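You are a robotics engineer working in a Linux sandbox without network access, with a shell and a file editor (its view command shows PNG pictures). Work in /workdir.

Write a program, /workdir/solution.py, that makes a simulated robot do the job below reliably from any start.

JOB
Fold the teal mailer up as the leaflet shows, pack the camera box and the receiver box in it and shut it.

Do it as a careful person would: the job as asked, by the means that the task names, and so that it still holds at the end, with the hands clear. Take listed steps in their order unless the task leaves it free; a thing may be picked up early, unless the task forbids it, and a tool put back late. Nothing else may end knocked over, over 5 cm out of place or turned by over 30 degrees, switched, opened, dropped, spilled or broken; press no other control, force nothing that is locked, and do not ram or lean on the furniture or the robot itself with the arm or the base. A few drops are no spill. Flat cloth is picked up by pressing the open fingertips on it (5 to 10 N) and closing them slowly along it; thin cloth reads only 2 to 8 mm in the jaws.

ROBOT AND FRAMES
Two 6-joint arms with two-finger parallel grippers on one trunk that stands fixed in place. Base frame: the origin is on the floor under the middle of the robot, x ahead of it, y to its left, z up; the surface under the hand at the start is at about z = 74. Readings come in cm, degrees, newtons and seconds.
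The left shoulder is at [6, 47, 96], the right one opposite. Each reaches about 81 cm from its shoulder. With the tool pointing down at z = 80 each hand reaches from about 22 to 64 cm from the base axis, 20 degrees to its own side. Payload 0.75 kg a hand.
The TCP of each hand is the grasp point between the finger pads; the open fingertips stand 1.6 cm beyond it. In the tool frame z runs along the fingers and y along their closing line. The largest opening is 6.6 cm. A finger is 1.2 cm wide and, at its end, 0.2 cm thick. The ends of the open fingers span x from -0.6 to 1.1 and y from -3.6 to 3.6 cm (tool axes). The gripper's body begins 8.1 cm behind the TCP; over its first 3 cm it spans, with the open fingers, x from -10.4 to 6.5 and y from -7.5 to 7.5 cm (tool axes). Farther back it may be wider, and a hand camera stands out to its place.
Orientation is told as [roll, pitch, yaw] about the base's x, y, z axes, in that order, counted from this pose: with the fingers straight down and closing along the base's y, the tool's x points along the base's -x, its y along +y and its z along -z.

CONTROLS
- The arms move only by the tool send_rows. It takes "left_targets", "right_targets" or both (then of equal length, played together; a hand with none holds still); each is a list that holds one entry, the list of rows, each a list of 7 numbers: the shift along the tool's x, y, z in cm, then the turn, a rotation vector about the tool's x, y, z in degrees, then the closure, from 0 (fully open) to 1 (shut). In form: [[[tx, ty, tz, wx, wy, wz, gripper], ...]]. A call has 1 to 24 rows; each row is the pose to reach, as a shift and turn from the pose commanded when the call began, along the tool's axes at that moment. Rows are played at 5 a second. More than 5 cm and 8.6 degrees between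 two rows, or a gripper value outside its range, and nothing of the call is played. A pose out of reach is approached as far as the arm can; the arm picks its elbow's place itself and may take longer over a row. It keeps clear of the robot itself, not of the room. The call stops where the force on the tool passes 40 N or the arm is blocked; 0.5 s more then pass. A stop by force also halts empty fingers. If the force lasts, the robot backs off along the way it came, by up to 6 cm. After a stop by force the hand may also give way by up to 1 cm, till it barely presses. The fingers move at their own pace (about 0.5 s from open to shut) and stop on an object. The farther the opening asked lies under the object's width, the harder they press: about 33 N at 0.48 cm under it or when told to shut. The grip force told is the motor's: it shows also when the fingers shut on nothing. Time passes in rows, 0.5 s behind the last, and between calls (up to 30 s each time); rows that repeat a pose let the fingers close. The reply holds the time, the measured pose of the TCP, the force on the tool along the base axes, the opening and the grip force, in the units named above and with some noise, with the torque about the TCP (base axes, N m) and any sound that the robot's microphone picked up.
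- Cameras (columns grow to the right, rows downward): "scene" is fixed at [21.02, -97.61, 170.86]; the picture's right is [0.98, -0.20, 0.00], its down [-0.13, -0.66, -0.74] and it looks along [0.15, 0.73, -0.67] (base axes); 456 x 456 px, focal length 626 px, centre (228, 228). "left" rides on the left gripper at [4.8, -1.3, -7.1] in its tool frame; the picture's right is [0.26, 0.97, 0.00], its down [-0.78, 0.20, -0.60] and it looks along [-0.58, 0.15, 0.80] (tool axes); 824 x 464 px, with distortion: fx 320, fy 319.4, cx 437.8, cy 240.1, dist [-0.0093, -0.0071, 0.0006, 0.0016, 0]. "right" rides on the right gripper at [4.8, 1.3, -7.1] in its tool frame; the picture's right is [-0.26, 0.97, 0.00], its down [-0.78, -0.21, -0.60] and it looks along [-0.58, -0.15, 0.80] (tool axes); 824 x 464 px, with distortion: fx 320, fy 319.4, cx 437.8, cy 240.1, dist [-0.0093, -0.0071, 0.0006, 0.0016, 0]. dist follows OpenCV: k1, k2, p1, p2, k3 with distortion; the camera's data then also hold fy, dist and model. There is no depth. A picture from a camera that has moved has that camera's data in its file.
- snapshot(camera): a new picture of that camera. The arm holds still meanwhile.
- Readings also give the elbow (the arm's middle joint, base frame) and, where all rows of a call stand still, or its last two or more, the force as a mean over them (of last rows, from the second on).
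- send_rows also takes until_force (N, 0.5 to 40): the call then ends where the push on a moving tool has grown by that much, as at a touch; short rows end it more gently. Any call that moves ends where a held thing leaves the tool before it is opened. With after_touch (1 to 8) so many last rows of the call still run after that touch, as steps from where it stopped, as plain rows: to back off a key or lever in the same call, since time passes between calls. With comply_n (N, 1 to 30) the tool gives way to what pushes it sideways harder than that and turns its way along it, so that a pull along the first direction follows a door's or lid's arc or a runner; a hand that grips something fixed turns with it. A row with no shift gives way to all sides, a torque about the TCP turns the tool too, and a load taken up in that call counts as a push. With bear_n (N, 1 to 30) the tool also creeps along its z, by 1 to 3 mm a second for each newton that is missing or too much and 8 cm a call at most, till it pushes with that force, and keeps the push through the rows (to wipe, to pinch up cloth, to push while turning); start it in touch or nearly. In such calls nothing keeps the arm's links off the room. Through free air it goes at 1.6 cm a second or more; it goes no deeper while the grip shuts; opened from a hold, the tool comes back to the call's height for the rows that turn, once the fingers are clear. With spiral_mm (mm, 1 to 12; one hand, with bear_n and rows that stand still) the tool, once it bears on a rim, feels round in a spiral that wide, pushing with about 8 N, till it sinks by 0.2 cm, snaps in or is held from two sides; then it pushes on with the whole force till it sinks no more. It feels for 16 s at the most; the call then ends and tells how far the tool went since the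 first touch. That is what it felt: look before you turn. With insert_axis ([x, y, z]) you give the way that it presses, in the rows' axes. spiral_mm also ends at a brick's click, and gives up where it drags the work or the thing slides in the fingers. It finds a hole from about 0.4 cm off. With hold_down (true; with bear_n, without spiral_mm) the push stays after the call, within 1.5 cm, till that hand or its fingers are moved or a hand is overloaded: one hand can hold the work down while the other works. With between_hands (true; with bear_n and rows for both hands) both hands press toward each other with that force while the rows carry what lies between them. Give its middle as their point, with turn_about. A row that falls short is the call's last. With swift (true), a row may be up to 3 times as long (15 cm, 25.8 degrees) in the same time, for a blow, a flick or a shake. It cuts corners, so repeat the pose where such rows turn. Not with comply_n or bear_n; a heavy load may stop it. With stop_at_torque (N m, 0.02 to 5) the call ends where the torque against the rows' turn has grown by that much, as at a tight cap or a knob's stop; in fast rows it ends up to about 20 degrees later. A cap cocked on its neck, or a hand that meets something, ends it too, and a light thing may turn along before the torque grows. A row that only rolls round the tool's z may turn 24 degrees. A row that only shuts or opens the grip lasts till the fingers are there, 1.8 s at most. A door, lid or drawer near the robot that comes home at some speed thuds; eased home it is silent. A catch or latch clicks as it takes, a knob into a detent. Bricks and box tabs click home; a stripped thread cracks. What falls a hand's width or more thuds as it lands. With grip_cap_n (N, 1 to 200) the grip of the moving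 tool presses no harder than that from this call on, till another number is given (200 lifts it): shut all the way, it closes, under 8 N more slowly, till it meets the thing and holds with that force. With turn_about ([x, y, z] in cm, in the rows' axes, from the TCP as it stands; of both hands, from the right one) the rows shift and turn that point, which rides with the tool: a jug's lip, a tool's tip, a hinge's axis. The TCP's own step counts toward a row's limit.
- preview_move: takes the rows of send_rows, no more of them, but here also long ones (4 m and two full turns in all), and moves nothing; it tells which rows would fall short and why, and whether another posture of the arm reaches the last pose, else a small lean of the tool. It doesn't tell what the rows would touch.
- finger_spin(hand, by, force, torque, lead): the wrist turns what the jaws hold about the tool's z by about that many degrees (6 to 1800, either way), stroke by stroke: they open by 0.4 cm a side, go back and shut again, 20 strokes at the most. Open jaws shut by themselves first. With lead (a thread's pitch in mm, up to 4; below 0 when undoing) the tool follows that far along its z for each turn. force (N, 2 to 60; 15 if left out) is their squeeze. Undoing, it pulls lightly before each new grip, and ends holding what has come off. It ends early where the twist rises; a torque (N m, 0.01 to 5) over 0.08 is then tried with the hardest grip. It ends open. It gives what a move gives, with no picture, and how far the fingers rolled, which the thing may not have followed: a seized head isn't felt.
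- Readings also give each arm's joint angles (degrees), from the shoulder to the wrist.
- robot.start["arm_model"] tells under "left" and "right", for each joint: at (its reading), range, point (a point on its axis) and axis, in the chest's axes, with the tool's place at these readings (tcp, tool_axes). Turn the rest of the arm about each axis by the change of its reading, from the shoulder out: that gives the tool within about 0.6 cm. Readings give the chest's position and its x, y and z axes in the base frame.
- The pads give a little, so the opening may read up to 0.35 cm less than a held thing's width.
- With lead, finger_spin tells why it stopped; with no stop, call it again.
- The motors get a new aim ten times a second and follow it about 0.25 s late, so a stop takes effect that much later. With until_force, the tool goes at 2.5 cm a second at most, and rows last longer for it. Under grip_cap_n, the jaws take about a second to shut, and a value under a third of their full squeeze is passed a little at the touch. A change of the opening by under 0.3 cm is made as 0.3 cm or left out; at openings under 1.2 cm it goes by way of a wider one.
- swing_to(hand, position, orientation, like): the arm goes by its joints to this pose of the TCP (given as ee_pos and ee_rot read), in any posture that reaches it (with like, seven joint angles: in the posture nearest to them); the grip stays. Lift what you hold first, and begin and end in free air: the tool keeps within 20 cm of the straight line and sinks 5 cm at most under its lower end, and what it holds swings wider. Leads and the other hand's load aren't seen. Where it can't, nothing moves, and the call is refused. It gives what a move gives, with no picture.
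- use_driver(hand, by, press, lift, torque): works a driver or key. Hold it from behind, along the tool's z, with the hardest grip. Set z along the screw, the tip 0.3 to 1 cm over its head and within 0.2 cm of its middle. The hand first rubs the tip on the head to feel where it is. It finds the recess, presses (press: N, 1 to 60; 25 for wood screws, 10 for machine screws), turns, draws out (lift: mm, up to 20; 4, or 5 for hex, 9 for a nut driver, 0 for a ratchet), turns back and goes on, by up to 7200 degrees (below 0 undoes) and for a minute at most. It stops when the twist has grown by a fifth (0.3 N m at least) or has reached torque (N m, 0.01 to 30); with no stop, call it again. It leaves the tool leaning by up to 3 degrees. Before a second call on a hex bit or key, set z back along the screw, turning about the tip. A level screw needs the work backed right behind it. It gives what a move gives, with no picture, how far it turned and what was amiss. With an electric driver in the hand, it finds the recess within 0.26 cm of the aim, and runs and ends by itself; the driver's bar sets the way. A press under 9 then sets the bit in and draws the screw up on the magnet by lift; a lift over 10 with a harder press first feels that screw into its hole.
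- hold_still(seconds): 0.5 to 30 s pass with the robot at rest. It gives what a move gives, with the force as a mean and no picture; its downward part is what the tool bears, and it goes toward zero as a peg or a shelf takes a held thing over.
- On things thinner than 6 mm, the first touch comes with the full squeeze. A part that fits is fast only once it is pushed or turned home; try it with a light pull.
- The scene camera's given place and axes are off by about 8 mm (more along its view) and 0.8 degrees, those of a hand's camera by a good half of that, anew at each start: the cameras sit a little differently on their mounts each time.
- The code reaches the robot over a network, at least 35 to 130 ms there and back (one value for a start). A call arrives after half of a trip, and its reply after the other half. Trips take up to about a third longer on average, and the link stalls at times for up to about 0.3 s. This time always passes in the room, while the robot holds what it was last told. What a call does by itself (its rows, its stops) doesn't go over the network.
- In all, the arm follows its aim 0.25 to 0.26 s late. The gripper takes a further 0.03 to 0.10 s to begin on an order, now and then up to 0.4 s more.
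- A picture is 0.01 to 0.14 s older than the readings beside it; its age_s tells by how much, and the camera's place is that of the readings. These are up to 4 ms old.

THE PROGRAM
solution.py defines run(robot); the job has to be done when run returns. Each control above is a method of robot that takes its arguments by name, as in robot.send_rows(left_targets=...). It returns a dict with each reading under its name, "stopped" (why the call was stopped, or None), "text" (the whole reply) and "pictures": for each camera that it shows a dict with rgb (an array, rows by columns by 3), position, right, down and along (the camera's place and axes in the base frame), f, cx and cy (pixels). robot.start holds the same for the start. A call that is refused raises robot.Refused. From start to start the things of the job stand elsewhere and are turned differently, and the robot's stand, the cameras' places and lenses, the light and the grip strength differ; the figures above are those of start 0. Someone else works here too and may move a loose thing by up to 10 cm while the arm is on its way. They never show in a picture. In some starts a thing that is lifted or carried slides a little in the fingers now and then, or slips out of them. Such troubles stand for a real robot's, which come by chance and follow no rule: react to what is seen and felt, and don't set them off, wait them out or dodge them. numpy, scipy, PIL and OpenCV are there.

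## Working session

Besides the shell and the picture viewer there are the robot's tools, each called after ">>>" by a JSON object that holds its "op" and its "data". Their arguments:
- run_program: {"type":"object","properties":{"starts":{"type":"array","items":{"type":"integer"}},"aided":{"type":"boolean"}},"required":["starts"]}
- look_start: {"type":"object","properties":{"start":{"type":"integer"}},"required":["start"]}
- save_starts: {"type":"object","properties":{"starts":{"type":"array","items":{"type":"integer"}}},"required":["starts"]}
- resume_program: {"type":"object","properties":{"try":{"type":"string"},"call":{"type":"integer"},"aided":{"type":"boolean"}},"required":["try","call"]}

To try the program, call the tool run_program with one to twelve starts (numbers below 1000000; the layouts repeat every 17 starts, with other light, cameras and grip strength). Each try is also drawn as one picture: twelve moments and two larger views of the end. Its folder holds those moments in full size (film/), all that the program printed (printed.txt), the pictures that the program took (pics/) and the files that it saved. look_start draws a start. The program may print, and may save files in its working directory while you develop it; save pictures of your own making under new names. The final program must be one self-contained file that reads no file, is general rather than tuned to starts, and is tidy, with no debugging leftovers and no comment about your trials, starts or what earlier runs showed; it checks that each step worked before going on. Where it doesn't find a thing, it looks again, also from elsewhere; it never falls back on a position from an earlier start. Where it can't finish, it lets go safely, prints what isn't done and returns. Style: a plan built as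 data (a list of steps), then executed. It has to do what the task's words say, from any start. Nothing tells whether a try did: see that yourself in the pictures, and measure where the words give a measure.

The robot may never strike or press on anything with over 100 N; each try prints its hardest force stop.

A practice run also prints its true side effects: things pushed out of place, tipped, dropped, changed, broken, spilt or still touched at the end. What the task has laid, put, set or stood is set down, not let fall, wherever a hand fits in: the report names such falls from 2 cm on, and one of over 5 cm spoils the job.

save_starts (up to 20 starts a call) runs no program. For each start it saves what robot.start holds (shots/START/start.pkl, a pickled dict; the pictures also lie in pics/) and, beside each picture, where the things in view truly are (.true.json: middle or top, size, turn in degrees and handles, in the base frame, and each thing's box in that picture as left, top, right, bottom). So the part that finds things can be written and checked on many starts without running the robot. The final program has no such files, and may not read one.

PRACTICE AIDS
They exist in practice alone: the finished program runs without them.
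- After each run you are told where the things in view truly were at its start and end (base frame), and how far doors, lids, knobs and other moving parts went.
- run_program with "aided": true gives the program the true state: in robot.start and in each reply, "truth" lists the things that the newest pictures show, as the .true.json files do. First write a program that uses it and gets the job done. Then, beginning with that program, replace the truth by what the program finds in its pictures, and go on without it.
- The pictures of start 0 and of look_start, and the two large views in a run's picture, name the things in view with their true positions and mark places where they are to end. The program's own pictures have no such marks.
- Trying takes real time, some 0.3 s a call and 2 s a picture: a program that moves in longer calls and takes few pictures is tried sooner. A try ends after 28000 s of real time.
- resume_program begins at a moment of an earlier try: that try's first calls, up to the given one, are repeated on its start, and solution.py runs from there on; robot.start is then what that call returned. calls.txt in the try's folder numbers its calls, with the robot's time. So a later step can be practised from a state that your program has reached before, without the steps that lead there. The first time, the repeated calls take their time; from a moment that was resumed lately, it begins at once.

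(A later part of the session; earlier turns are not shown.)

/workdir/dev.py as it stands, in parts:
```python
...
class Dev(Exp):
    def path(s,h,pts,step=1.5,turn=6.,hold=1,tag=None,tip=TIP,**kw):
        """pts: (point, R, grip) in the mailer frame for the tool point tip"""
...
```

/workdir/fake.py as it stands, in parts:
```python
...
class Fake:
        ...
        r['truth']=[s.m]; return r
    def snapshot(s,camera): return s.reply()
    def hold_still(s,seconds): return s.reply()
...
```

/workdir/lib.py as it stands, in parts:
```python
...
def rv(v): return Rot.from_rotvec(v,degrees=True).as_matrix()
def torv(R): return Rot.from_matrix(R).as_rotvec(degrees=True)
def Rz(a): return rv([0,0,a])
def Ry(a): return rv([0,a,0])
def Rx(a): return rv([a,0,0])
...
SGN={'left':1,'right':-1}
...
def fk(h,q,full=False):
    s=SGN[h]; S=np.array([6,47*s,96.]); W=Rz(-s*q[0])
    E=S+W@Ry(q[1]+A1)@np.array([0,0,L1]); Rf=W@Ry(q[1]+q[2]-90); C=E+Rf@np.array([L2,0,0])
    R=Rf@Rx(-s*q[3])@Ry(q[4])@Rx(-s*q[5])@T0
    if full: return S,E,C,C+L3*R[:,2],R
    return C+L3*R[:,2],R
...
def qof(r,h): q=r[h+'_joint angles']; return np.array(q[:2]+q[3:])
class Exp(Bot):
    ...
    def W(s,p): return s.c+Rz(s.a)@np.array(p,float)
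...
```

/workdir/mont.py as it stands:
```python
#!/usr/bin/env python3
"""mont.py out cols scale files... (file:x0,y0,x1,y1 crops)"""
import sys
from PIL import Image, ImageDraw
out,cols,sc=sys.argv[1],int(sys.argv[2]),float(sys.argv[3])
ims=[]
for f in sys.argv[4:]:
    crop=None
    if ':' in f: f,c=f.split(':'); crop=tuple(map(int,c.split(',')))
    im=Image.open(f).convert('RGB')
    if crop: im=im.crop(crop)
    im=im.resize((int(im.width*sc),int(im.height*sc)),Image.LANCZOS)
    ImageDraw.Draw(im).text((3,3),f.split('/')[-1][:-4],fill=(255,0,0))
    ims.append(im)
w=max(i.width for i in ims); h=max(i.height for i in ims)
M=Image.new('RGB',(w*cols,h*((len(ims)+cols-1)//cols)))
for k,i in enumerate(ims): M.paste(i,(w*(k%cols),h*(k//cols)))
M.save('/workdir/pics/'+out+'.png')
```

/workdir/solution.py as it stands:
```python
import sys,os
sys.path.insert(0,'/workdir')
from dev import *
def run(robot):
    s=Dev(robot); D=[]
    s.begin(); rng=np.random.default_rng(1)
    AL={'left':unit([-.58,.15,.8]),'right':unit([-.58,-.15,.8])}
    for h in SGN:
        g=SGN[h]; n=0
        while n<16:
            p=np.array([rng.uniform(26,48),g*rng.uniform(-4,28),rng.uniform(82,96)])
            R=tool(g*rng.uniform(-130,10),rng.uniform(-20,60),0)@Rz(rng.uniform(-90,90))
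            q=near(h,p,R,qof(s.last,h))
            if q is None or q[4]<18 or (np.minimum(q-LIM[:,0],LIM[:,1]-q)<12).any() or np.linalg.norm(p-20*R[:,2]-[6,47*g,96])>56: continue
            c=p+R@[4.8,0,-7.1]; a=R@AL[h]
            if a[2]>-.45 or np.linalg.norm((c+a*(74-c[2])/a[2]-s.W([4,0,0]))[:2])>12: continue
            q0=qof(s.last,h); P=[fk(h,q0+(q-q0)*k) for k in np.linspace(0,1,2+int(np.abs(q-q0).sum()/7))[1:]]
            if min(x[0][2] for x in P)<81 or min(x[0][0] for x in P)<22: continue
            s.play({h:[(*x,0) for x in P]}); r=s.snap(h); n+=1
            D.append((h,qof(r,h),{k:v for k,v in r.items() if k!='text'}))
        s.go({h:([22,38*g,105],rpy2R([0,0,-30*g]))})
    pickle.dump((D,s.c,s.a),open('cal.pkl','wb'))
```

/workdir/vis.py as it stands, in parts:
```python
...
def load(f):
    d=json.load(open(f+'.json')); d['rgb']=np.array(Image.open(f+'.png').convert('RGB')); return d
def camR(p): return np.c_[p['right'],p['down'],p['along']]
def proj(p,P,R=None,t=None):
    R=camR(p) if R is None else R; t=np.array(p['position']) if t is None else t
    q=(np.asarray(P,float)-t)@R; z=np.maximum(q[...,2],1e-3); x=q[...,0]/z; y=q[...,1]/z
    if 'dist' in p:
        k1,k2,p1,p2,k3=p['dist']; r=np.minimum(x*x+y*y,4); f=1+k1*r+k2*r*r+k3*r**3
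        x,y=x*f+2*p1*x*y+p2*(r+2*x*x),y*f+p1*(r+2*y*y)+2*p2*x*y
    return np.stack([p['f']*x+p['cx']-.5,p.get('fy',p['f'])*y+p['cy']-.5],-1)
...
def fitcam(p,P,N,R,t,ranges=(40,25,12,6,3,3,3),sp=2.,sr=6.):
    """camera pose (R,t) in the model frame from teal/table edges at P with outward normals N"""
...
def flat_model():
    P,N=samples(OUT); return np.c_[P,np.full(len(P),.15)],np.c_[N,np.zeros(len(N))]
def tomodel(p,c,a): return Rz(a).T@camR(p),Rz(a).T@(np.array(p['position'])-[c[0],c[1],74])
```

>>> {"op": "run_program", "data": {"starts": [6,13], "aided": true}}

```text
start 6: the program crashed; ended at 7 s after 4 calls; force stops 0; side effects: none; picture: runs/024_start6/film.png
truly, at the start (base frame, cm): teal mailer middle [33.6, 1.6, 74.1], turned -104.0 degrees; camera box middle [30.4, 32.8, 75.0], turned 107.0 degrees; teal mailer inside top [34.0, 1.5, 74.3], turned -104.0 degrees; receiver box middle [32.2, -37.0, 74.9], turned 0.0 degrees; teal mailer right wall top middle [29.7, -13.9, 74.1], turned to 0.0 degrees (shut 90.0, open 0.0); teal mailer right outer wall middle [30.5, -10.5, 74.1], turned to -0.0 degrees (shut 90.0, open 0.0); teal mailer right inner wall middle [28.8, -17.2, 74.1], turned to 0.0 degrees (shut 90.0, open 0.0); teal mailer right back ear middle [39.2, -11.7, 74.1], turned to 0.0 degrees (shut 90.0, open 0.0); teal mailer right front ear middle [22.4, -7.4, 74.1], turned to -0.0 degrees (shut 90.0, open 0.0); teal mailer left outer wall middle [36.7, 13.7, 74.1], turned to -0.0 degrees (shut 90.0, open 0.0); teal mailer left front ear middle [28.0, 14.9, 74.1], turned to -0.0 degrees (shut 90.0, open 0.0); teal mailer left wall top middle [37.5, 17.1, 74.1], turned to 0.0 degrees (shut 90.0, open 0.0);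 teal mailer right lid wing middle [48.0, -12.9, 74.1], turned to 0.0 degrees (shut 90.0, open 0.0); teal mailer back wall middle [42.1, -0.6, 74.1], turned to -0.0 degrees (shut 90.0, open 0.0); teal mailer left inner wall middle [38.4, 20.4, 74.1], turned to 0.0 degrees (shut 90.0, open 0.0); teal mailer front wall middle [25.1, 3.8, 74.1], turned to 0.0 degrees (shut 90.0, open 0.0)
truly, at the end (base frame, cm): teal mailer middle [33.6, 1.6, 74.1], turned -104.0 degrees; camera box middle [30.4, 32.8, 75.0], turned 107.0 degrees; teal mailer inside top [34.0, 1.5, 74.3], turned -104.0 degrees; receiver box middle [32.2, -37.0, 74.9], turned 0.0 degrees; teal mailer left front ear middle [28.0, 14.9, 74.1], turned to -0.0 degrees (shut 90.0, open 0.0); teal mailer left inner wall middle [38.4, 20.4, 74.1], turned to 0.0 degrees (shut 90.0, open 0.0); teal mailer left wall top middle [37.5, 17.1, 74.1], turned to 0.0 degrees (shut 90.0, open 0.0); teal mailer left outer wall middle [36.7, 13.7, 74.1], turned to -0.0 degrees (shut 90.0, open 0.0); teal mailer front wall middle [25.1, 3.8, 74.1], turned to 0.0 degrees (shut 90.0, open 0.0); teal mailer left back ear middle [44.8, 10.6, 74.1], turned to 0.0 degrees (shut 90.0, open 0.0); teal mailer back wall middle [42.1, -0.6, 74.1], turned to -0.0 degrees (shut 90.0, open 0.0); teal mailer left lid wing middle [53.1, 7.5, 74.1], turned to 0.0 degrees (shut 90.0, open 0.0); teal mailer right front ear middle [22.4, -7.4, 74.1], turned to -0.0 degrees (shut 90.0, open 0.0); teal mailer right outer wall middle [30.5, -10.5, 74.1], turned to -0.0 degrees (shut 90.0, open 0.0); teal mailer lid middle [50.5, -2.7, 74.1], turned to -0.0 degrees (shut 90.0, open 0.0); teal mailer right inner wall middle [28.8, -17.2, 74.1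], turned to 0.0 degrees (shut 90.0, open 0.0)
truly, parts that move: teal mailer right wall top turns from 90 (shut) to 0 (open) degrees: 0 at the start, 0 to 0 on the way, 0 at the end; teal mailer right outer wall turns from 90 (shut) to 0 (open) degrees: -0 at the start, -0 to -0 on the way, -0 at the end; teal mailer right inner wall turns from 90 (shut) to 0 (open) degrees: 0 at the start, 0 to 0 on the way, 0 at the end; teal mailer right back ear turns from 90 (shut) to 0 (open) degrees: 0 at the start, 0 to 0 on the way, 0 at the end; teal mailer right front ear turns from 90 (shut) to 0 (open) degrees: -0 at the start, -0 to -0 on the way, -0 at the end; teal mailer left outer wall turns from 90 (shut) to 0 (open) degrees: -0 at the start, -0 to -0 on the way, -0 at the end; teal mailer left front ear turns from 90 (shut) to 0 (open) degrees: -0 at the start, -0 to -0 on the way, -0 at the end; teal mailer left wall top turns from 90 (shut) to 0 (open) degrees: 0 at the start, 0 to 0 on the way, 0 at the end
Traceback (most recent call last):
  File "solution.py", line 20, in run
    D.append((h,qof(r,h),{k:v for k,v in r.items() if k!='text'}))
                ~~~^^^^^
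  File "/workdir/lib.py", line 106, in qof
    def qof(r,h): q=r[h+'_joint angles']; return np.array(q[:2]+q[3:])
                    ~^^^^^^^^^^^^^^^^^^^
KeyError: 'left_joint angles'

start 13: the program crashed; ended at 12 s after 5 calls; force stops 0; side effects: none; picture: runs/024_start13/film.png
truly, at the start (base frame, cm): teal mailer middle [33.6, 6.8, 74.1], turned -89.0 degrees; camera box middle [37.5, 40.2, 75.0], turned 51.0 degrees; teal mailer inside top [34.0, 6.8, 74.3], turned -89.0 degrees; receiver box middle [38.2, -22.7, 74.9], turned 99.0 degrees; teal mailer left wall top middle [33.3, 22.8, 74.1], turned to 0.0 degrees (shut 90.0, open 0.0); teal mailer left inner wall middle [33.2, 26.2, 74.1], turned to 0.0 degrees (shut 90.0, open 0.0); teal mailer left outer wall middle [33.4, 19.3, 74.1], turned to -0.0 degrees (shut 90.0, open 0.0); teal mailer left back ear middle [42.1, 18.5, 74.1], turned to 0.0 degrees (shut 90.0, open 0.0); teal mailer right front ear middle [25.2, -4.8, 74.1], turned to -0.0 degrees (shut 90.0, open 0.0); teal mailer right outer wall middle [33.8, -5.7, 74.1], turned to -0.0 degrees (shut 90.0, open 0.0); teal mailer right wall top middle [33.9, -9.2, 74.1], turned to 0.0 degrees (shut 90.0, open 0.0); teal mailer left front ear middle [24.7, 18.2, 74.1], turned to -0.0 degrees (shut 90.0, open 0.0); teal mailer right inner wall middle [34.0, -12.6, 74.1], turned to 0.0 degrees (shut 90.0, open 0.0); teal mailer front wall middle [24.8, 6.7, 74.1], turned to 0.0 degrees (shut 90.0, open 0.0); teal mailer right back ear middle [42.5, -4.5, 74.1], turned to 0.0 degrees (shut 90.0, open 0.0); teal mailer left lid wing middle [50.9, 17.7, 74.1], turned to 0.0 degrees (shut 90.0, open 0.0)
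truly, at the end (base frame, cm): teal mailer middle [33.6, 6.8, 74.1], turned -89.0 degrees; camera box middle [37.5, 40.2, 75.0], turned 51.0 degrees; teal mailer inside top [34.0, 6.8, 74.3], turned -89.0 degrees; receiver box middle [38.2, -22.7, 74.9], turned 99.0 degrees; teal mailer left lid wing middle [50.9, 17.7, 74.1], turned to 0.0 degrees (shut 90.0, open 0.0); teal mailer left back ear middle [42.1, 18.5, 74.1], turned to 0.0 degrees (shut 90.0, open 0.0); teal mailer lid middle [51.0, 7.2, 74.1], turned to -0.0 degrees (shut 90.0, open 0.0); teal mailer back wall middle [42.4, 7.0, 74.1], turned to -0.0 degrees (shut 90.0, open 0.0); teal mailer left outer wall middle [33.4, 19.3, 74.1], turned to -0.0 degrees (shut 90.0, open 0.0); teal mailer left wall top middle [33.3, 22.8, 74.1], turned to 0.0 degrees (shut 90.0, open 0.0); teal mailer left inner wall middle [33.2, 26.2, 74.1], turned to 0.0 degrees (shut 90.0, open 0.0); teal mailer tuck flap middle [59.3, 7.3, 74.1], turned to -0.0 degrees (shut 90.0, open 0.0); teal mailer left front ear middle [24.7, 18.2, 74.1], turned to -0.0 degrees (shut 90.0, open 0.0); teal mailer right lid wing middle [51.3, -3.4, 74.1], turned to 0.0 degrees (shut 90.0, open 0.0); teal mailer right back ear middle [42.5, -4.5, 74.1], turned to 0.0 degrees (shut 90.0, open 0.0); teal mailer front wall middle [24.8, 6.7, 74.1], turned to 0.0 degrees (shut 90.0, open 0.0)
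truly, parts that move: teal mailer left wall top turns from 90 (shut) to 0 (open) degrees: 0 at the start, 0 to 0 on the way, 0 at the end; teal mailer left inner wall turns from 90 (shut) to 0 (open) degrees: 0 at the start, 0 to 0 on the way, 0 at the end; teal mailer left outer wall turns from 90 (shut) to 0 (open) degrees: -0 at the start, -0 to -0 on the way, -0 at the end; teal mailer left back ear turns from 90 (shut) to 0 (open) degrees: 0 at the start, 0 to 0 on the way, 0 at the end; teal mailer right front ear turns from 90 (shut) to 0 (open) degrees: -0 at the start, -0 to -0 on the way, -0 at the end; teal mailer right outer wall turns from 90 (shut) to 0 (open) degrees: -0 at the start, -0 to -0 on the way, -0 at the end; teal mailer right wall top turns from 90 (shut) to 0 (open) degrees: 0 at the start, 0 to 0 on the way, 0 at the end; teal mailer left front ear turns from 90 (shut) to 0 (open) degrees: -0 at the start, -0 to -0 on the way, -0 at the end
Traceback (most recent call last):
  File "solution.py", line 20, in run
    D.append((h,qof(r,h),{k:v for k,v in r.items() if k!='text'}))
                ~~~^^^^^
  File "/workdir/lib.py", line 106, in qof
    def qof(r,h): q=r[h+'_joint angles']; return np.array(q[:2]+q[3:])
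                    ~^^^^^^^^^^^^^^^^^^^
KeyError: 'left_joint angles'
```

```bash
cd /workdir && sed -i "s/D.append((h,qof(r,h),{k:v for k,v in r.items() if k!='text'}))/D.append((h,qof(s.last,h),s.meas(h),r['pictures'][h]))/" solution.py && sed -i "s/def snapshot(s,camera): return s.reply()/def snapshot(s,camera): return dict(truth=[s.m],pictures={camera:None})/" fake.py && python3 fake.py 6 | tail -3
```

```text
calls 45 time 166
```

>>> {"op": "run_program", "data": {"starts": [6], "aided": true}}

```text
start 6: the program ran to its end; ended at 171 s after 78 calls; force stops 0; side effects: none; picture: runs/025_start6/film.png
truly, at the start (base frame, cm): teal mailer middle [33.6, 1.6, 74.1], turned -104.0 degrees; camera box middle [30.4, 32.8, 75.0], turned 107.0 degrees; teal mailer inside top [34.0, 1.5, 74.3], turned -104.0 degrees; receiver box middle [32.2, -37.0, 74.9], turned 0.0 degrees; teal mailer right wall top middle [29.7, -13.9, 74.1], turned to 0.0 degrees (shut 90.0, open 0.0); teal mailer right outer wall middle [30.5, -10.5, 74.1], turned to -0.0 degrees (shut 90.0, open 0.0); teal mailer right inner wall middle [28.8, -17.2, 74.1], turned to 0.0 degrees (shut 90.0, open 0.0); teal mailer right back ear middle [39.2, -11.7, 74.1], turned to 0.0 degrees (shut 90.0, open 0.0); teal mailer right front ear middle [22.4, -7.4, 74.1], turned to -0.0 degrees (shut 90.0, open 0.0); teal mailer left outer wall middle [36.7, 13.7, 74.1], turned to -0.0 degrees (shut 90.0, open 0.0); teal mailer left front ear middle [28.0, 14.9, 74.1], turned to -0.0 degrees (shut 90.0, open 0.0); teal mailer left wall top middle [37.5, 17.1, 74.1], turned to 0.0 degrees (shut 90.0, open 0.0); teal mailer right lid wing middle [48.0, -12.9, 74.1],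 turned to 0.0 degrees (shut 90.0, open 0.0); teal mailer back wall middle [42.1, -0.6, 74.1], turned to -0.0 degrees (shut 90.0, open 0.0); teal mailer left inner wall middle [38.4, 20.4, 74.1], turned to 0.0 degrees (shut 90.0, open 0.0); teal mailer front wall middle [25.1, 3.8, 74.1], turned to 0.0 degrees (shut 90.0, open 0.0)
truly, at the end (base frame, cm): teal mailer middle [33.6, 1.6, 74.1], turned -104.0 degrees; camera box middle [30.4, 32.8, 75.0], turned 107.0 degrees; teal mailer inside top [34.0, 1.5, 74.3], turned -104.0 degrees; receiver box middle [32.2, -37.0, 74.9], turned 0.0 degrees; teal mailer right inner wall middle [28.8, -17.2, 74.1], turned to 0.0 degrees (shut 90.0, open 0.0); teal mailer left front ear middle [28.0, 14.9, 74.1], turned to -0.0 degrees (shut 90.0, open 0.0); teal mailer left inner wall middle [38.4, 20.4, 74.1], turned to 0.0 degrees (shut 90.0, open 0.0); teal mailer left wall top middle [37.5, 17.1, 74.1], turned to 0.0 degrees (shut 90.0, open 0.0); teal mailer right wall top middle [29.7, -13.9, 74.1], turned to 0.0 degrees (shut 90.0, open 0.0); teal mailer left outer wall middle [36.7, 13.7, 74.1], turned to -0.0 degrees (shut 90.0, open 0.0); teal mailer right outer wall middle [30.5, -10.5, 74.1], turned to -0.0 degrees (shut 90.0, open 0.0); teal mailer right front ear middle [22.4, -7.4, 74.1], turned to -0.0 degrees (shut 90.0, open 0.0); teal mailer right back ear middle [39.2, -11.7, 74.1], turned to 0.0 degrees (shut 90.0, open 0.0)
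truly, parts that move: teal mailer right wall top turns from 90 (shut) to 0 (open) degrees: 0 at the start, 0 to 0 on the way, 0 at the end; teal mailer right outer wall turns from 90 (shut) to 0 (open) degrees: -0 at the start, -0 to -0 on the way, -0 at the end; teal mailer right inner wall turns from 90 (shut) to 0 (open) degrees: 0 at the start, 0 to 0 on the way, 0 at the end; teal mailer right back ear turns from 90 (shut) to 0 (open) degrees: 0 at the start, 0 to 0 on the way, 0 at the end; teal mailer right front ear turns from 90 (shut) to 0 (open) degrees: -0 at the start, -0 to -0 on the way, -0 at the end; teal mailer left outer wall turns from 90 (shut) to 0 (open) degrees: -0 at the start, -0 to -0 on the way, -0 at the end; teal mailer left front ear turns from 90 (shut) to 0 (open) degrees: -0 at the start, -0 to -0 on the way, -0 at the end; teal mailer left wall top turns from 90 (shut) to 0 (open) degrees: 0 at the start, 0 to 0 on the way, 0 at the end
```

```bash
cd /workdir && cat > cal1.py <<'E'
from vis import *
import sys
D,c,a=pickle.load(open(sys.argv[1]+'/cal.pkl','rb'))
P,N=flat_model(); P[:,2]=.3
res=[]
for h,q,(p,R),pic in D:
    Rc,t=tomodel(pic,c,a)
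    R2,t2,i=fitcam(pic,P,N,Rc,t)
    Rw,tw=Rz(a)@R2,Rz(a)@t2+[c[0],c[1],74]
    Rn,tn=camR(pic),np.array(pic['position'])
    dR=Rw@Rn.T; tip=p+R@[.2,0,1.6]; tip2=tw+dR@(tip-tn)
    res.append((h,q,p,R,Rn,tn,Rw,tw,i['sd'],i['n'],i['rms']))
    print(h[0],np.round(q).astype(int),'n',i['n'],'rms %.2f'%i['rms'],'rot',np.round(torv(dR),1),'tool',np.round(R.T@torv(dR),1),'tip',np.round(tip2-tip,2))
pickle.dump(res,open(sys.argv[1]+'/fit.pkl','wb'))
E
python3 cal1.py runs/025_start6 | sed 's/\[ */[/g; s/  */ /g'
```

```text
l [46 5 113 2 66 -29] n 158 rms 0.26 rot [-0.5 2.8 2.3] tool [2.9 0.1 -2.2] tip [-1.17 0.72 1.18]
l [62 31 83 2 61 -38] n 89 rms 0.19 rot [0.2 2.8 1.9] tool [2.6 -0.3 -2.1] tip [-0.38 1.65 0.73]
l [62 25 98 -11 51 -30] n 152 rms 0.28 rot [0.3 2.4 2.5] tool [2.4 0.5 -2.5] tip [-0.66 1.6 0.51]
l [37 19 99 11 55 -135] n 151 rms 0.29 rot [-0.4 2. 2.1] tool [-0. -1.6 -2.4] tip [0.62 1.38 0.81]
l [60 29 93 0 57 56] n 113 rms 0.21 rot [-0.2 2.2 2.5] tool [0.3 2.2 -2.6] tip [-0.66 -0.32 0.88]
l [66 26 87 -18 45 121] n 133 rms 0.22 rot [-0.1 1.6 2.1] tool [-1.2 0.2 -2.3] tip [0.08 -0.1 0.66]
l [51 12 108 3 46 -24] n 147 rms 0.16 rot [-0.4 2.7 2.1] tool [2.1 0.5 -2.6] tip [-0.96 1.12 0.6 ]
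l [59 16 104 -4 49 -12] n 147 rms 0.17 rot [-0. 2.6 2.3] tool [2.1 1. -2.6] tip [-0.97 1.15 0.56]
l [56 24 88 2 67 -39] n 158 rms 0.26 rot [-0.2 2.7 1.9] tool [2.6 -0.4 -2. ] tip [-0.7 1.29 0.82]
l [61 18 117 -12 21 86] n 119 rms 0.19 rot [-0.1 1.5 2.8] tool [-0.8 0.3 -3. ] tip [-0.27 0.14 0.74]
l [25 20 85 11 76 -87] n 186 rms 0.23 rot [-1.4 2.4 1.4] tool [1.5 -2.1 -1.6] tip [-0.46 1.23 1.01]
l [42 44 59 3 76 -136] n 137 rms 0.33 rot [-0.4 2.1 1.5] tool [-0.3 -2.1 -1.6] tip [0.91 1.32 0.85]
l [32 23 97 13 46 -106] n 196 rms 0.23 rot [-0.8 2.3 2. ] tool [1. -1.4 -2.7] tip [-0.13 1.69 0.67]
l [44 12 104 5 72 -33] n 146 rms 0.19 rot [-0.7 2.8 2.1] tool [3. -0.2 -1.9] tip [-0.98 0.67 1.32]
l [24 26 106 36 31 -139] n 180 rms 0.17 rot [-1.1 1.9 2.4] tool [0.1 -0.8 -3.1] tip [0.13 1.82 0.5 ]
l [29 26 76 15 82 -64] n 169 rms 0.16 rot [-1.5 2.5 1.2] tool [2.2 -1.7 -1.4] tip [-0.62 1.08 1.12]
r [66 34 71 1 72 14] n 149 rms 0.27 rot [-2.5 -0.8 2.7] tool [2.1 1.5 -2.7] tip [0.8 -0.43 -1.2 ]
r [34 5 126 17 34 -76] n 194 rms 0.18 rot [-1.8 0.4 3.5] tool [-1.6 1.2 -3.4] tip [-0.02 0.37 -1.25]
r [50 15 102 0 65 -34] n 185 rms 0.27 rot [-2.4 0.1 3. ] tool [0.3 2.4 -2.9] tip [0.39 -0.38 -1.09]
r [50 28 86 -8 72 -33] n 133 rms 0.31 rot [-2.6 0.2 2.7] tool [0.5 2.5 -2.8] tip [0.48 -0.47 -0.98]
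r [36 23 121 86 41 -52] n 134 rms 0.20 rot [-0. -0.6 3.9] tool [-0.4 2.6 -3. ] tip [-0.2 1.11 -0.63]
r [36 32 94 42 58 -32] n 116 rms 0.16 rot [-1.1 0.1 3.7] tool [0.3 2.7 -2.7] tip [-0.26 0.5 -1.05]
r [44 22 102 24 49 -47] n 163 rms 0.24 rot [-1.8 -0. 3.5] tool [-0.6 2.3 -3.1] tip [-0.07 0.24 -1.16]
r [61 21 100 0 52 45] n 147 rms 0.26 rot [-2.8 -0.1 2.9] tool [2.5 0.9 -3.1] tip [0.87 -0.48 -1.11]
r [54 45 67 13 79 13] n 56 rms 0.22 rot [-2.2 0.2 3.1] tool [2.3 1.9 -2.4] tip [0.37 -0.51 -1.13]
r [51 25 82 0 74 -10] n 138 rms 0.20 rot [-2.5 0. 2.7] tool [1.3 2.2 -2.6] tip [0.56 -0.34 -1.16]
r [49 43 70 -2 76 -97] n 95 rms 0.24 rot [-2.1 0.4 2.7] tool [-1.9 1.3 -2.6] tip [-0.13 -0.5 -0.95]
r [49 29 85 7 78 5] n 130 rms 0.27 rot [-2.3 0.4 3.1] tool [2.1 2.1 -2.5] tip [0.41 -0.51 -1.09]
r [56 44 67 0 71 -79] n 80 rms 0.17 rot [-2.2 -0.2 2.8] tool [-1.4 1.8 -2.8] tip [0.02 -0.41 -1.06]
r [54 29 78 6 66 4] n 135 rms 0.24 rot [-2.5 -0.3 2.8] tool [1.6 2. -2.8] tip [0.62 -0.22 -1.24]
r [61 33 77 13 56 12] n 126 rms 0.25 rot [-2.2 -0.8 3.2] tool [1.6 1.8 -3.2] tip [0.52 -0.24 -1.29]
r [31 11 102 3 65 -103] n 199 rms 0.19 rot [-2. 0.7 2.9] tool [-2. 0.9 -2.9] tip [-0.22 -0.1 -1.18]
```

```bash
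cd /workdir && cat > cal2.py <<'E'
from vis import *
import sys
from scipy.optimize import least_squares
res=pickle.load(open(sys.argv[1]+'/fit.pkl','rb'))
def lev(h,q):
    S,E,C,P,R=fk(h,q,True); W=Rz(-SGN[h]*q[0])
    Rf=W@Ry(q[1]+q[2]-90); R3=Rf@Rx(-SGN[h]*q[3]); g=np.array([0,0,-1.])
    t=lambda o,ax,pt: np.cross(pt-o,g)@ax
    M=C+10*R[:,2]-1.5*R[:,0]
    return np.array([0,(t(S,W[:,1],E)+t(S,W[:,1],C)+t(S,W[:,1],M))/100,(t(E,W[:,1],C)+2*t(E,W[:,1],M))/60,t(C,-SGN[h]*Rf[:,0],M)/10,t(C,R3[:,1],M)/10,t(C,-SGN[h]*R[:,2],M)/10])
for h in SGN:
  E=[r for r in res if r[0]==h]
  print(h,'fk vs reading',np.std([fk(h,r[1])[0]-r[2] for r in E],0),np.mean([fk(h,r[1])[0]-r[2] for r in E],0))
  for name,pr in (('cam+off',[1]*12+[0]*12),('+flex',[1]*18+[0]*6),('+world',[1]*12+[0]*6+[1]*6),('all',[1]*24)):
    pr=np.array(pr)
    def f(x,show=False):
        x=x*pr; o=[]
        for _,q,p,R,Rn,tn,Rw,tw,sd,n,rms in E:
            p0,R0_=fk(h,q); p1,R1=fk(h,q+x[6:12]+x[12:18]*lev(h,q)); dR=R1@R0_.T
            Rt=dR@R; pt=p+p1-p0
            tc=pt+Rt@(R.T@(tn-p)+x[:3]); Rc=Rt@rv(x[3:6])@R.T@Rn
            tc=rv(x[21:24])@(tc-[35,0,74])+[35,0,74]+x[18:21]; Rc=rv(x[21:24])@Rc
            o.append(np.r_[(tw-tc)/.05,torv(Rw@Rc.T)/.15])
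        if show: return np.array(o)*([.05]*3+[.15]*3)
        return np.r_[np.ravel(o),x/([.6]*3+[.6]*3+[3]*6+[3]*6+[1]*6)]
    x=least_squares(f,np.zeros(24),loss='soft_l1').x*pr
    print(' ',name,'res',f(x,1).std(0),'\n    cam',x[:6],'off',x[6:12],'flex',x[12:18],'w',x[18:])
E
python3 cal2.py runs/025_start6 | sed 's/\[ */[/g; s/  */ /g'
```

```text
left fk vs reading [0.02 0.03 0.02] [0.03 -0.03 -0.04]
 cam+off res [0.05 0.1 0.09 0.1 0.1 0.12] 
 cam [0.8 -0.64 -0.96 0.48 0.08 0.02] off [-1.22 0.18 -0.18 2.16 1.13 -0.02] flex [0. 0. 0. 0. 0. 0.] w [0. 0. 0. 0. 0. 0.]
 +flex res [0.05 0.09 0.09 0.09 0.06 0.11] 
 cam [0.81 -0.64 -0.98 0.51 0.14 0.02] off [-1.22 0.2 -0.28 2.09 1.06 -0. ] flex [0. 0. 0.06 -0.72 0.18 -0.03] w [0. 0. 0. 0. 0. 0.]
 +world res [0.04 0.06 0.05 0.1 0.07 0.07] 
 cam [0.82 -0.7 -0.95 0.58 0.08 0.04] off [-1.2 0.46 0.34 2.56 0.73 -0.01] flex [0. 0. -0. -0. -0. 0.] w [0.37 -0.08 0.47 -0.02 -0.59 -0.16]
 all res [0.03 0.06 0.04 0.1 0.07 0.07] 
 cam [0.82 -0.7 -1.01 0.56 0.1 0.03] off [-1.2 0.22 0.36 2.57 0.84 -0.01] flex [-0. 0.08 -0.01 -0.18 -0.35 -0.13] w [0.38 -0.07 0.28 0.06 -0.55 -0.17]
right fk vs reading [0.03 0.02 0.03] [0.02 0.02 -0.05]
 cam+off res [0.04 0.11 0.09 0.24 0.17 0.09] 
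 cam [-0.47 -0.1 1.02 0.27 0.13 -0.07] off [-0.08 0.72 -1.02 -1.48 2.25 -2.23] flex [0. 0. 0. 0. 0. 0.] w [0. 0. 0. 0. 0. 0.]
 +flex res [0.04 0.11 0.05 0.26 0.09 0.07] 
 cam [-0.45 -0.09 0.96 0.29 0.19 -0.07] off [-0.08 1.58 -1.27 -1.52 2.2 -2.3 ] flex [0. -0.68 0.18 -0.58 -0.51 3.1 ] w [0. 0. 0. 0. 0. 0.]
 +world res [0.02 0.06 0.03 0.08 0.06 0.05] 
 cam [-0.45 0.01 1.06 0.29 0.05 -0.09] off [0.28 -0.39 0.59 -1.44 1.73 -1.53] flex [-0. 0. 0. 0. 0. -0.] w [0.6 0.24 -0.14 -0.05 0.04 0.4 ]
 all res [0.02 0.06 0.03 0.08 0.06 0.05] 
 cam [-0.44 0.01 1.03 0.29 0.05 -0.09] off [0.29 -0.61 0.52 -1.47 1.71 -1.5 ] flex [0. 0.1 0.12 -0.03 -0.14 -0.09] w [0.61 0.26 -0.21 -0.07 0.09 0.4 ]
```

```bash
cd /workdir && ls runs/025_start6/pics | head -8; python3 mont.py m 2 0.9 $(ls runs/025_start6/pics/*left.png | sed -n '3p;9p') $(ls runs/025_start6/pics/*right.png | sed -n '3p;9p')
```

```text
000_left.json
000_left.png
000_right.json
000_right.png
000_scene.json
000_scene.png
002_scene.json
002_scene.png
```

View /workdir/pics/m.png

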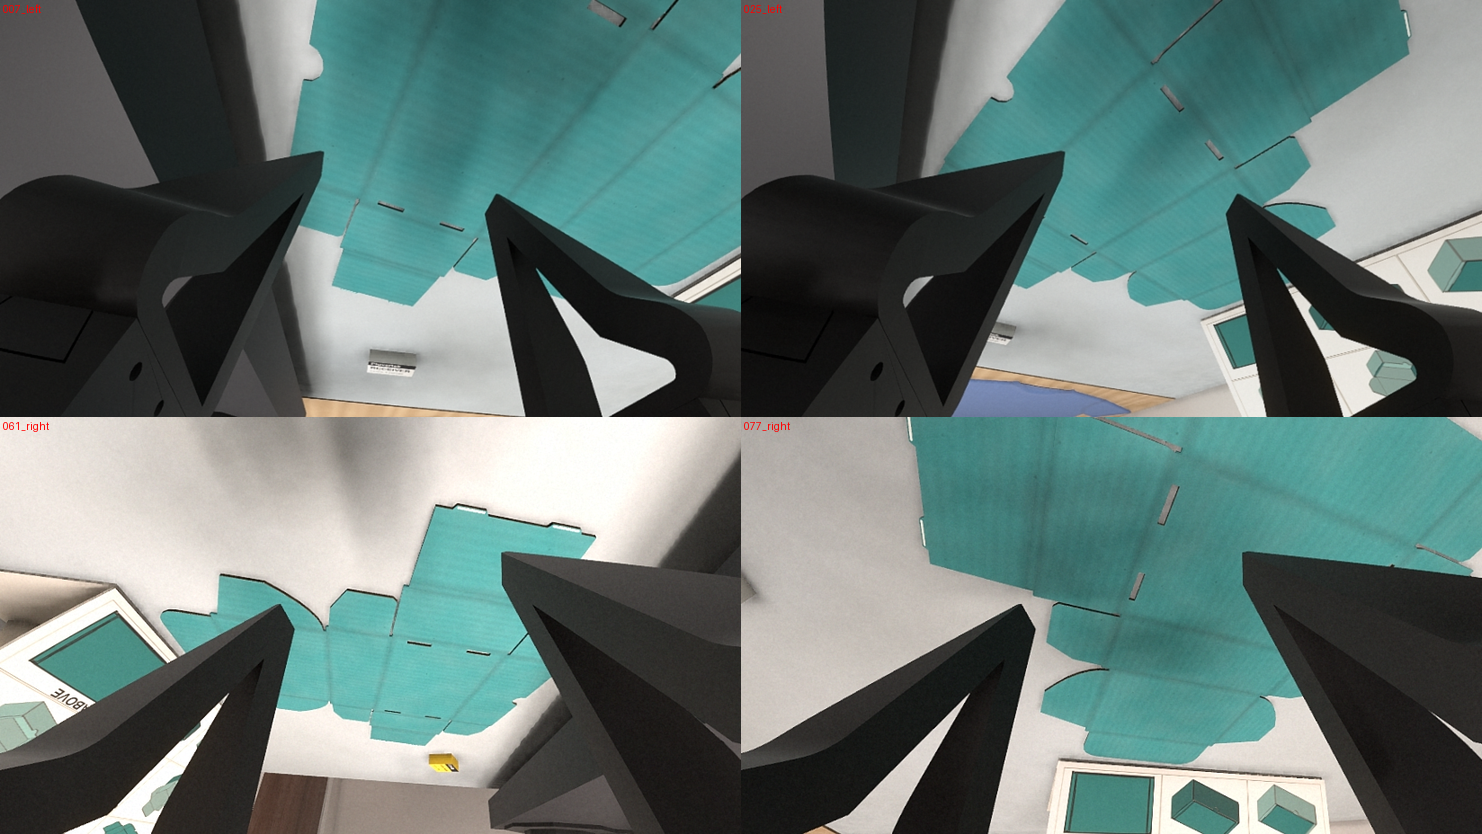

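```bash
cd /workdir && cat > cal3.py <<'E'
from vis import *
import sys
from scipy.optimize import least_squares
from scipy import ndimage as ni
D,c,a=pickle.load(open(sys.argv[1]+'/cal.pkl','rb'))
CAM={'left':[.82,-.7,-.95,.58,.08,.04],'right':[-.45,.01,1.06,.29,.05,-.09]}
M={}
for h in SGN:
    E=[d for d in D if d[0]==h]; pic=E[0][3]; p,R=E[0][2]
    V=np.array([d[3]['rgb'].max(2) for d in E]).astype(np.float32)
    m=np.percentile(V,75,axis=0); mask=m<90
    mask=ni.binary_fill_holes(mask)
    sd=ni.gaussian_filter(ni.distance_transform_edt(~mask)-ni.distance_transform_edt(mask),1).astype(np.float32)
    M[h]=(pic,R.T@camR(pic),R.T@(np.array(pic['position'])-p),sd,m)
    print(h,M[h][2],{k:pic[k] for k in ('f','fy','cx','cy','dist')})
def corners(sh,sy,d=2.5):
    xa,xb,th,a1,a2,b,zt,yo=sh
    return np.array([(x,sy*(3.3+yo+y),zt-dd) for dd in (0,d) for x in (xa-dd*a1,xb+dd*a2) for y in (0,th+dd*b)])
def outline(h,sh,cam,edges=None):
    pic,Rc,tc,sd,_=M[h]; o=[];ee=[]
    for k,sy in enumerate((-1,1)):
        C=corners(sh,sy); pr=lambda P:proj(pic,P,rv(cam[3:])@Rc,tc+cam[:3])
        if edges is None:
            i=cv2.convexHull(pr(C).astype(np.float32),returnPoints=False).ravel()
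            e=[(u,v) for u,v in zip(i,np.roll(i,-1)) if min(u,v)<4]
        else: e=edges[k]
        ee.append(e)
        for u,v in e: o.append(pr(C[u]+np.linspace(.1,.9,3 if max(u,v)<4 else 8)[:,None]*(C[v]-C[u])))
    return np.vstack(o),ee
val=lambda h,uv: ni.map_coordinates(M[h][3],uv[:,::-1].T,order=1)
sh0=np.array([-.4,.8,.2,.34,.34,.47,1.6,0]); x=np.zeros(20)
for it in range(5):
    cam=lambda x,i,h: CAM[h]+x[8+6*i:14+6*i]
    ed={h:outline(h,sh0+x[:8],cam(x,i,h))[1] for i,h in enumerate(SGN)}
    f=lambda x: np.r_[np.concatenate([val(h,outline(h,sh0+x[:8],cam(x,i,h),ed[h])[0]) for i,h in enumerate(SGN)]),x/([.5,.5,.03,.2,.2,.2,.3,.03]+([.07]*3+[.15]*3)*2)]
    r=least_squares(f,x,loss='soft_l1'); x=r.x
print('shape',sh0+x[:8],'\ncam',x[8:14],x[14:],'rms',np.std(r.fun[:-20]),ed)
for i,h in enumerate(SGN):
    im=cv2.resize(cv2.cvtColor(M[h][4].astype(np.uint8),cv2.COLOR_GRAY2RGB),None,fx=2,fy=2)
    for u in outline(h,sh0+x[:8],cam(x,i,h))[0]: cv2.circle(im,tuple(int(v) for v in u*2+.5),2,(255,0,0),-1)
    Image.fromarray(im[240:700,400:1400]).save(f'pics/f{i}.png')
E
python3 cal3.py runs/025_start6 | sed 's/np.int32//g' | cut -c1-400; python3 mont.py m 2 0.75 pics/f0.png pics/f1.png
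```

```text
left [ 4.73 -1.23 -6.87] {'f': 320.0, 'fy': 319.4, 'cx': 437.8, 'cy': 240.1, 'dist': array([-0.01, -0.01,  0.  ,  0.  ,  0.  ])}
right [ 4.67  1.21 -7.1 ] {'f': 320.0, 'fy': 319.4, 'cx': 437.8, 'cy': 240.1, 'dist': array([-0.01, -0.01,  0.  ,  0.  ,  0.  ])}
shape [-0.28  0.72  0.16  0.19  0.22  0.37  1.57  0.01] 
cam [-0.13  0.02 -0.01  0.   -0.01 -0.1 ] [ 0.05  0.02  0.02  0.03 -0.04 -0.39] rms 0.8583440927416057 {'left': [[((2), (0)), ((0), (4)), ((7), (3)), ((3), (2))], [((4), (0)), ((0), (2)), ((2), (3)), ((3), (7))]], 'right': [[((0), (4)), ((7), (3)), ((3), (2)), ((2), (0))], [((4), (0)), ((0), (2)), ((2), (3)), ((3), (7))]]}
```

View /workdir/pics/m.png

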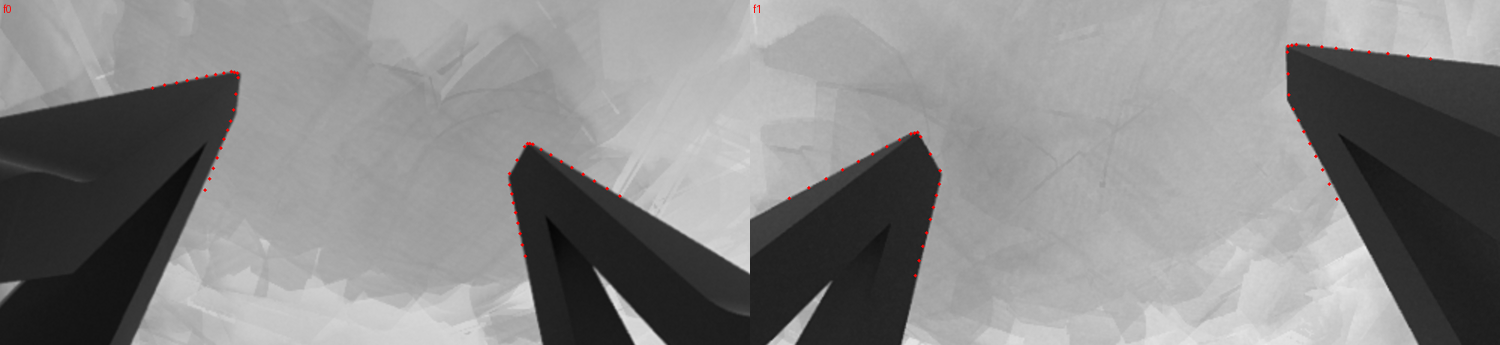

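```bash
cd /workdir
python3 - <<'E'
import sys; sys.path.insert(0,'/workdir')
from lib import *
import glob,os
for d in sorted(glob.glob('/workdir/shots/*'),key=lambda s:int(os.path.basename(s)))[:17:3]:
    s=pickle.load(open(d+'/start.pkl','rb'))
    print(os.path.basename(d),s['chest position'],[np.round(fk(h,qof(s,h))[0]-s[h+'_ee_pos'],2) for h in SGN],s['arm_model']['left']['joints'][0] if 'joints' in s['arm_model']['left'] else '')
print(str(s['arm_model']['left'])[:900]); print([k for k in s]); print({k:v for k,v in s['pictures']['scene'].items() if k!='rgb'})
D=[]
for r in ('023_start6','023_start2'): D+=pickle.load(open(f'runs/{r}/fr.pkl','rb'))
def lev(h,q):
    S,E,C,P,R=fk(h,q,True); W=Rz(-SGN[h]*q[0])
    Rf=W@Ry(q[1]+q[2]-90); R3=Rf@Rx(-SGN[h]*q[3]); g=np.array([0,0,-1.])
    t=lambda o,ax,pt: np.cross(pt-o,g)@ax
    M=C+10*R[:,2]-1.5*R[:,0]
    return [0,t(S,W[:,1],M),t(E,W[:,1],M),t(C,-SGN[h]*Rf[:,0],M),t(C,R3[:,1],M),t(C,-SGN[h]*R[:,2],M)]
for j in range(6):
  for hh in ('left','right'):
    A=[];y=[]
    for h,q,d,e,F,T in D:
        if np.abs(e).max()>3 or h!=hh: continue
        l=lev(h,q)[j]; A.append([1,l,-d[j],-d[j]*abs(l)]); y.append(e[j])
    A=np.array(A);y=np.array(y); c=np.linalg.lstsq(A,y,rcond=None)[0]
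    print(j,hh,len(y),np.round(c,4).tolist(),'res %.3f of %.3f'%(np.std(y-A@c),np.std(y)))
E
```

```text
0 [0.01, -0.02, 96.0] [array([ 0.01, -0.06, -0.03]), array([ 0.01, -0.02, -0.05])] 
3 [0.01, -0.01, 95.99] [array([ 0.02, -0.05,  0.01]), array([ 0.02, -0.  , -0.07])] 
6 [0.0, 0.01, 96.01] [array([ 0.04, -0.04, -0.04]), array([ 0.02,  0.02, -0.02])] 
9 [-0.0, 0.01, 96.01] [array([ 0.02, -0.05, -0.05]), array([ 0.01,  0.04, -0.02])] 
12 [0.02, 0.01, 95.99] [array([-0.  , -0.09,  0.  ]), array([ 0.04,  0.01, -0.04])] 
15 [-0.0, 0.01, 95.99] [array([ 0.05, -0.03, -0.06]), array([ 0.03,  0.04, -0.06])] 
{'at': [16.7, 10.15, 0.0, 85.63, -0.14, 85.13, 16.51], 'range': [[-175.0, 175.0], [-104.0, 70.0], [0.0, 0.0], [2.0, 178.0], [-175.0, 175.0], [-105.0, 126.0], [-175.0, 175.0]], 'point': [[6.0, 47.0, -4.8], [6.0, 47.0, 0.0], [6.0, 47.0, 0.0], [16.68, 43.8, 28.48], [35.74, 38.08, 26.46], [45.27, 35.22, 25.46], [45.11, 35.29, 14.98]], 'axis': [[0.0, 0.0, -1.0], [0.2874, 0.9578, 0.0], [0.0, 0.0, 0.0], [0.2874, 0.9578, 0.0], [-0.9529, 0.286, 0.1008], [0.2877, 0.9577, 0.0025], [0.0146, -0.007, 0.9999]], 'slides': [False, False, False, False, False, False, False], 'tcp': [44.98, 35.36, 5.49], 'tool_axes': [[-0.9999, 0.0027, 0.0138], [0.0028, 1.0, 0.0069], [-0.0138, 0.007, -0.9999]]}
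['stopped', 'text', 'clock', 'left_ee_pos', 'left_ee_rot', 'left_force', 'left_torque', 'left_gripper_width', 'left_finger_force', 'left_joint angles', 'left_elbow', 'right_ee_pos', 'right_ee_rot', 'right_force', 'right_torque', 'right_gripper_width', 'right_finger_force', 'right_joint angles', 'right_elbow', 'chest position', 'chest axes', 'pictures', 'arm_model']
{'position': array([ 11.22,  17.84, 175.16]), 'right': array([-0.5 , -0.86,  0.  ]), 'down': array([-0.83,  0.49, -0.26]), 'along': array([ 0.23, -0.13, -0.97]), 'f': 409.3, 'cx': 228.0, 'cy': 228.0, 'age_s': 0.057}
0 left 48 [0.0597, 0.0, 0.1563, 0.0] res 0.165 of 0.228
0 right 56 [0.0563, 0.0, 0.1071, 0.0] res 0.138 of 0.174
1 left 48 [-0.6576, 0.0239, 0.0111, 0.0155] res 0.151 of 0.677
1 right 56 [-0.8024, 0.0256, 0.1507, 0.0126] res 0.121 of 0.703
2 left 48 [-0.2013, 0.0034, 0.2601, 0.0047] res 0.201 of 0.434
2 right 56 [-0.1757, 0.0049, 0.3547, -0.0023] res 0.168 of 0.340
3 left 48 [0.5202, 0.0543, 0.1884, -0.0063] res 0.453 of 0.497
3 right 56 [0.1557, -0.034, 0.1959, -0.0064] res 0.279 of 0.341
4 left 48 [0.09, -0.0055, 0.1779, -0.0073] res 0.258 of 0.299
4 right 56 [0.0442, -0.0096, 0.2, 0.0022] res 0.193 of 0.289
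5 left 48 [-0.2679, 0.0, 0.0479, 0.0] res 0.527 of 0.529
5 right 56 [-0.1512, 0.0, 0.0411, 0.0] res 0.348 of 0.350
```

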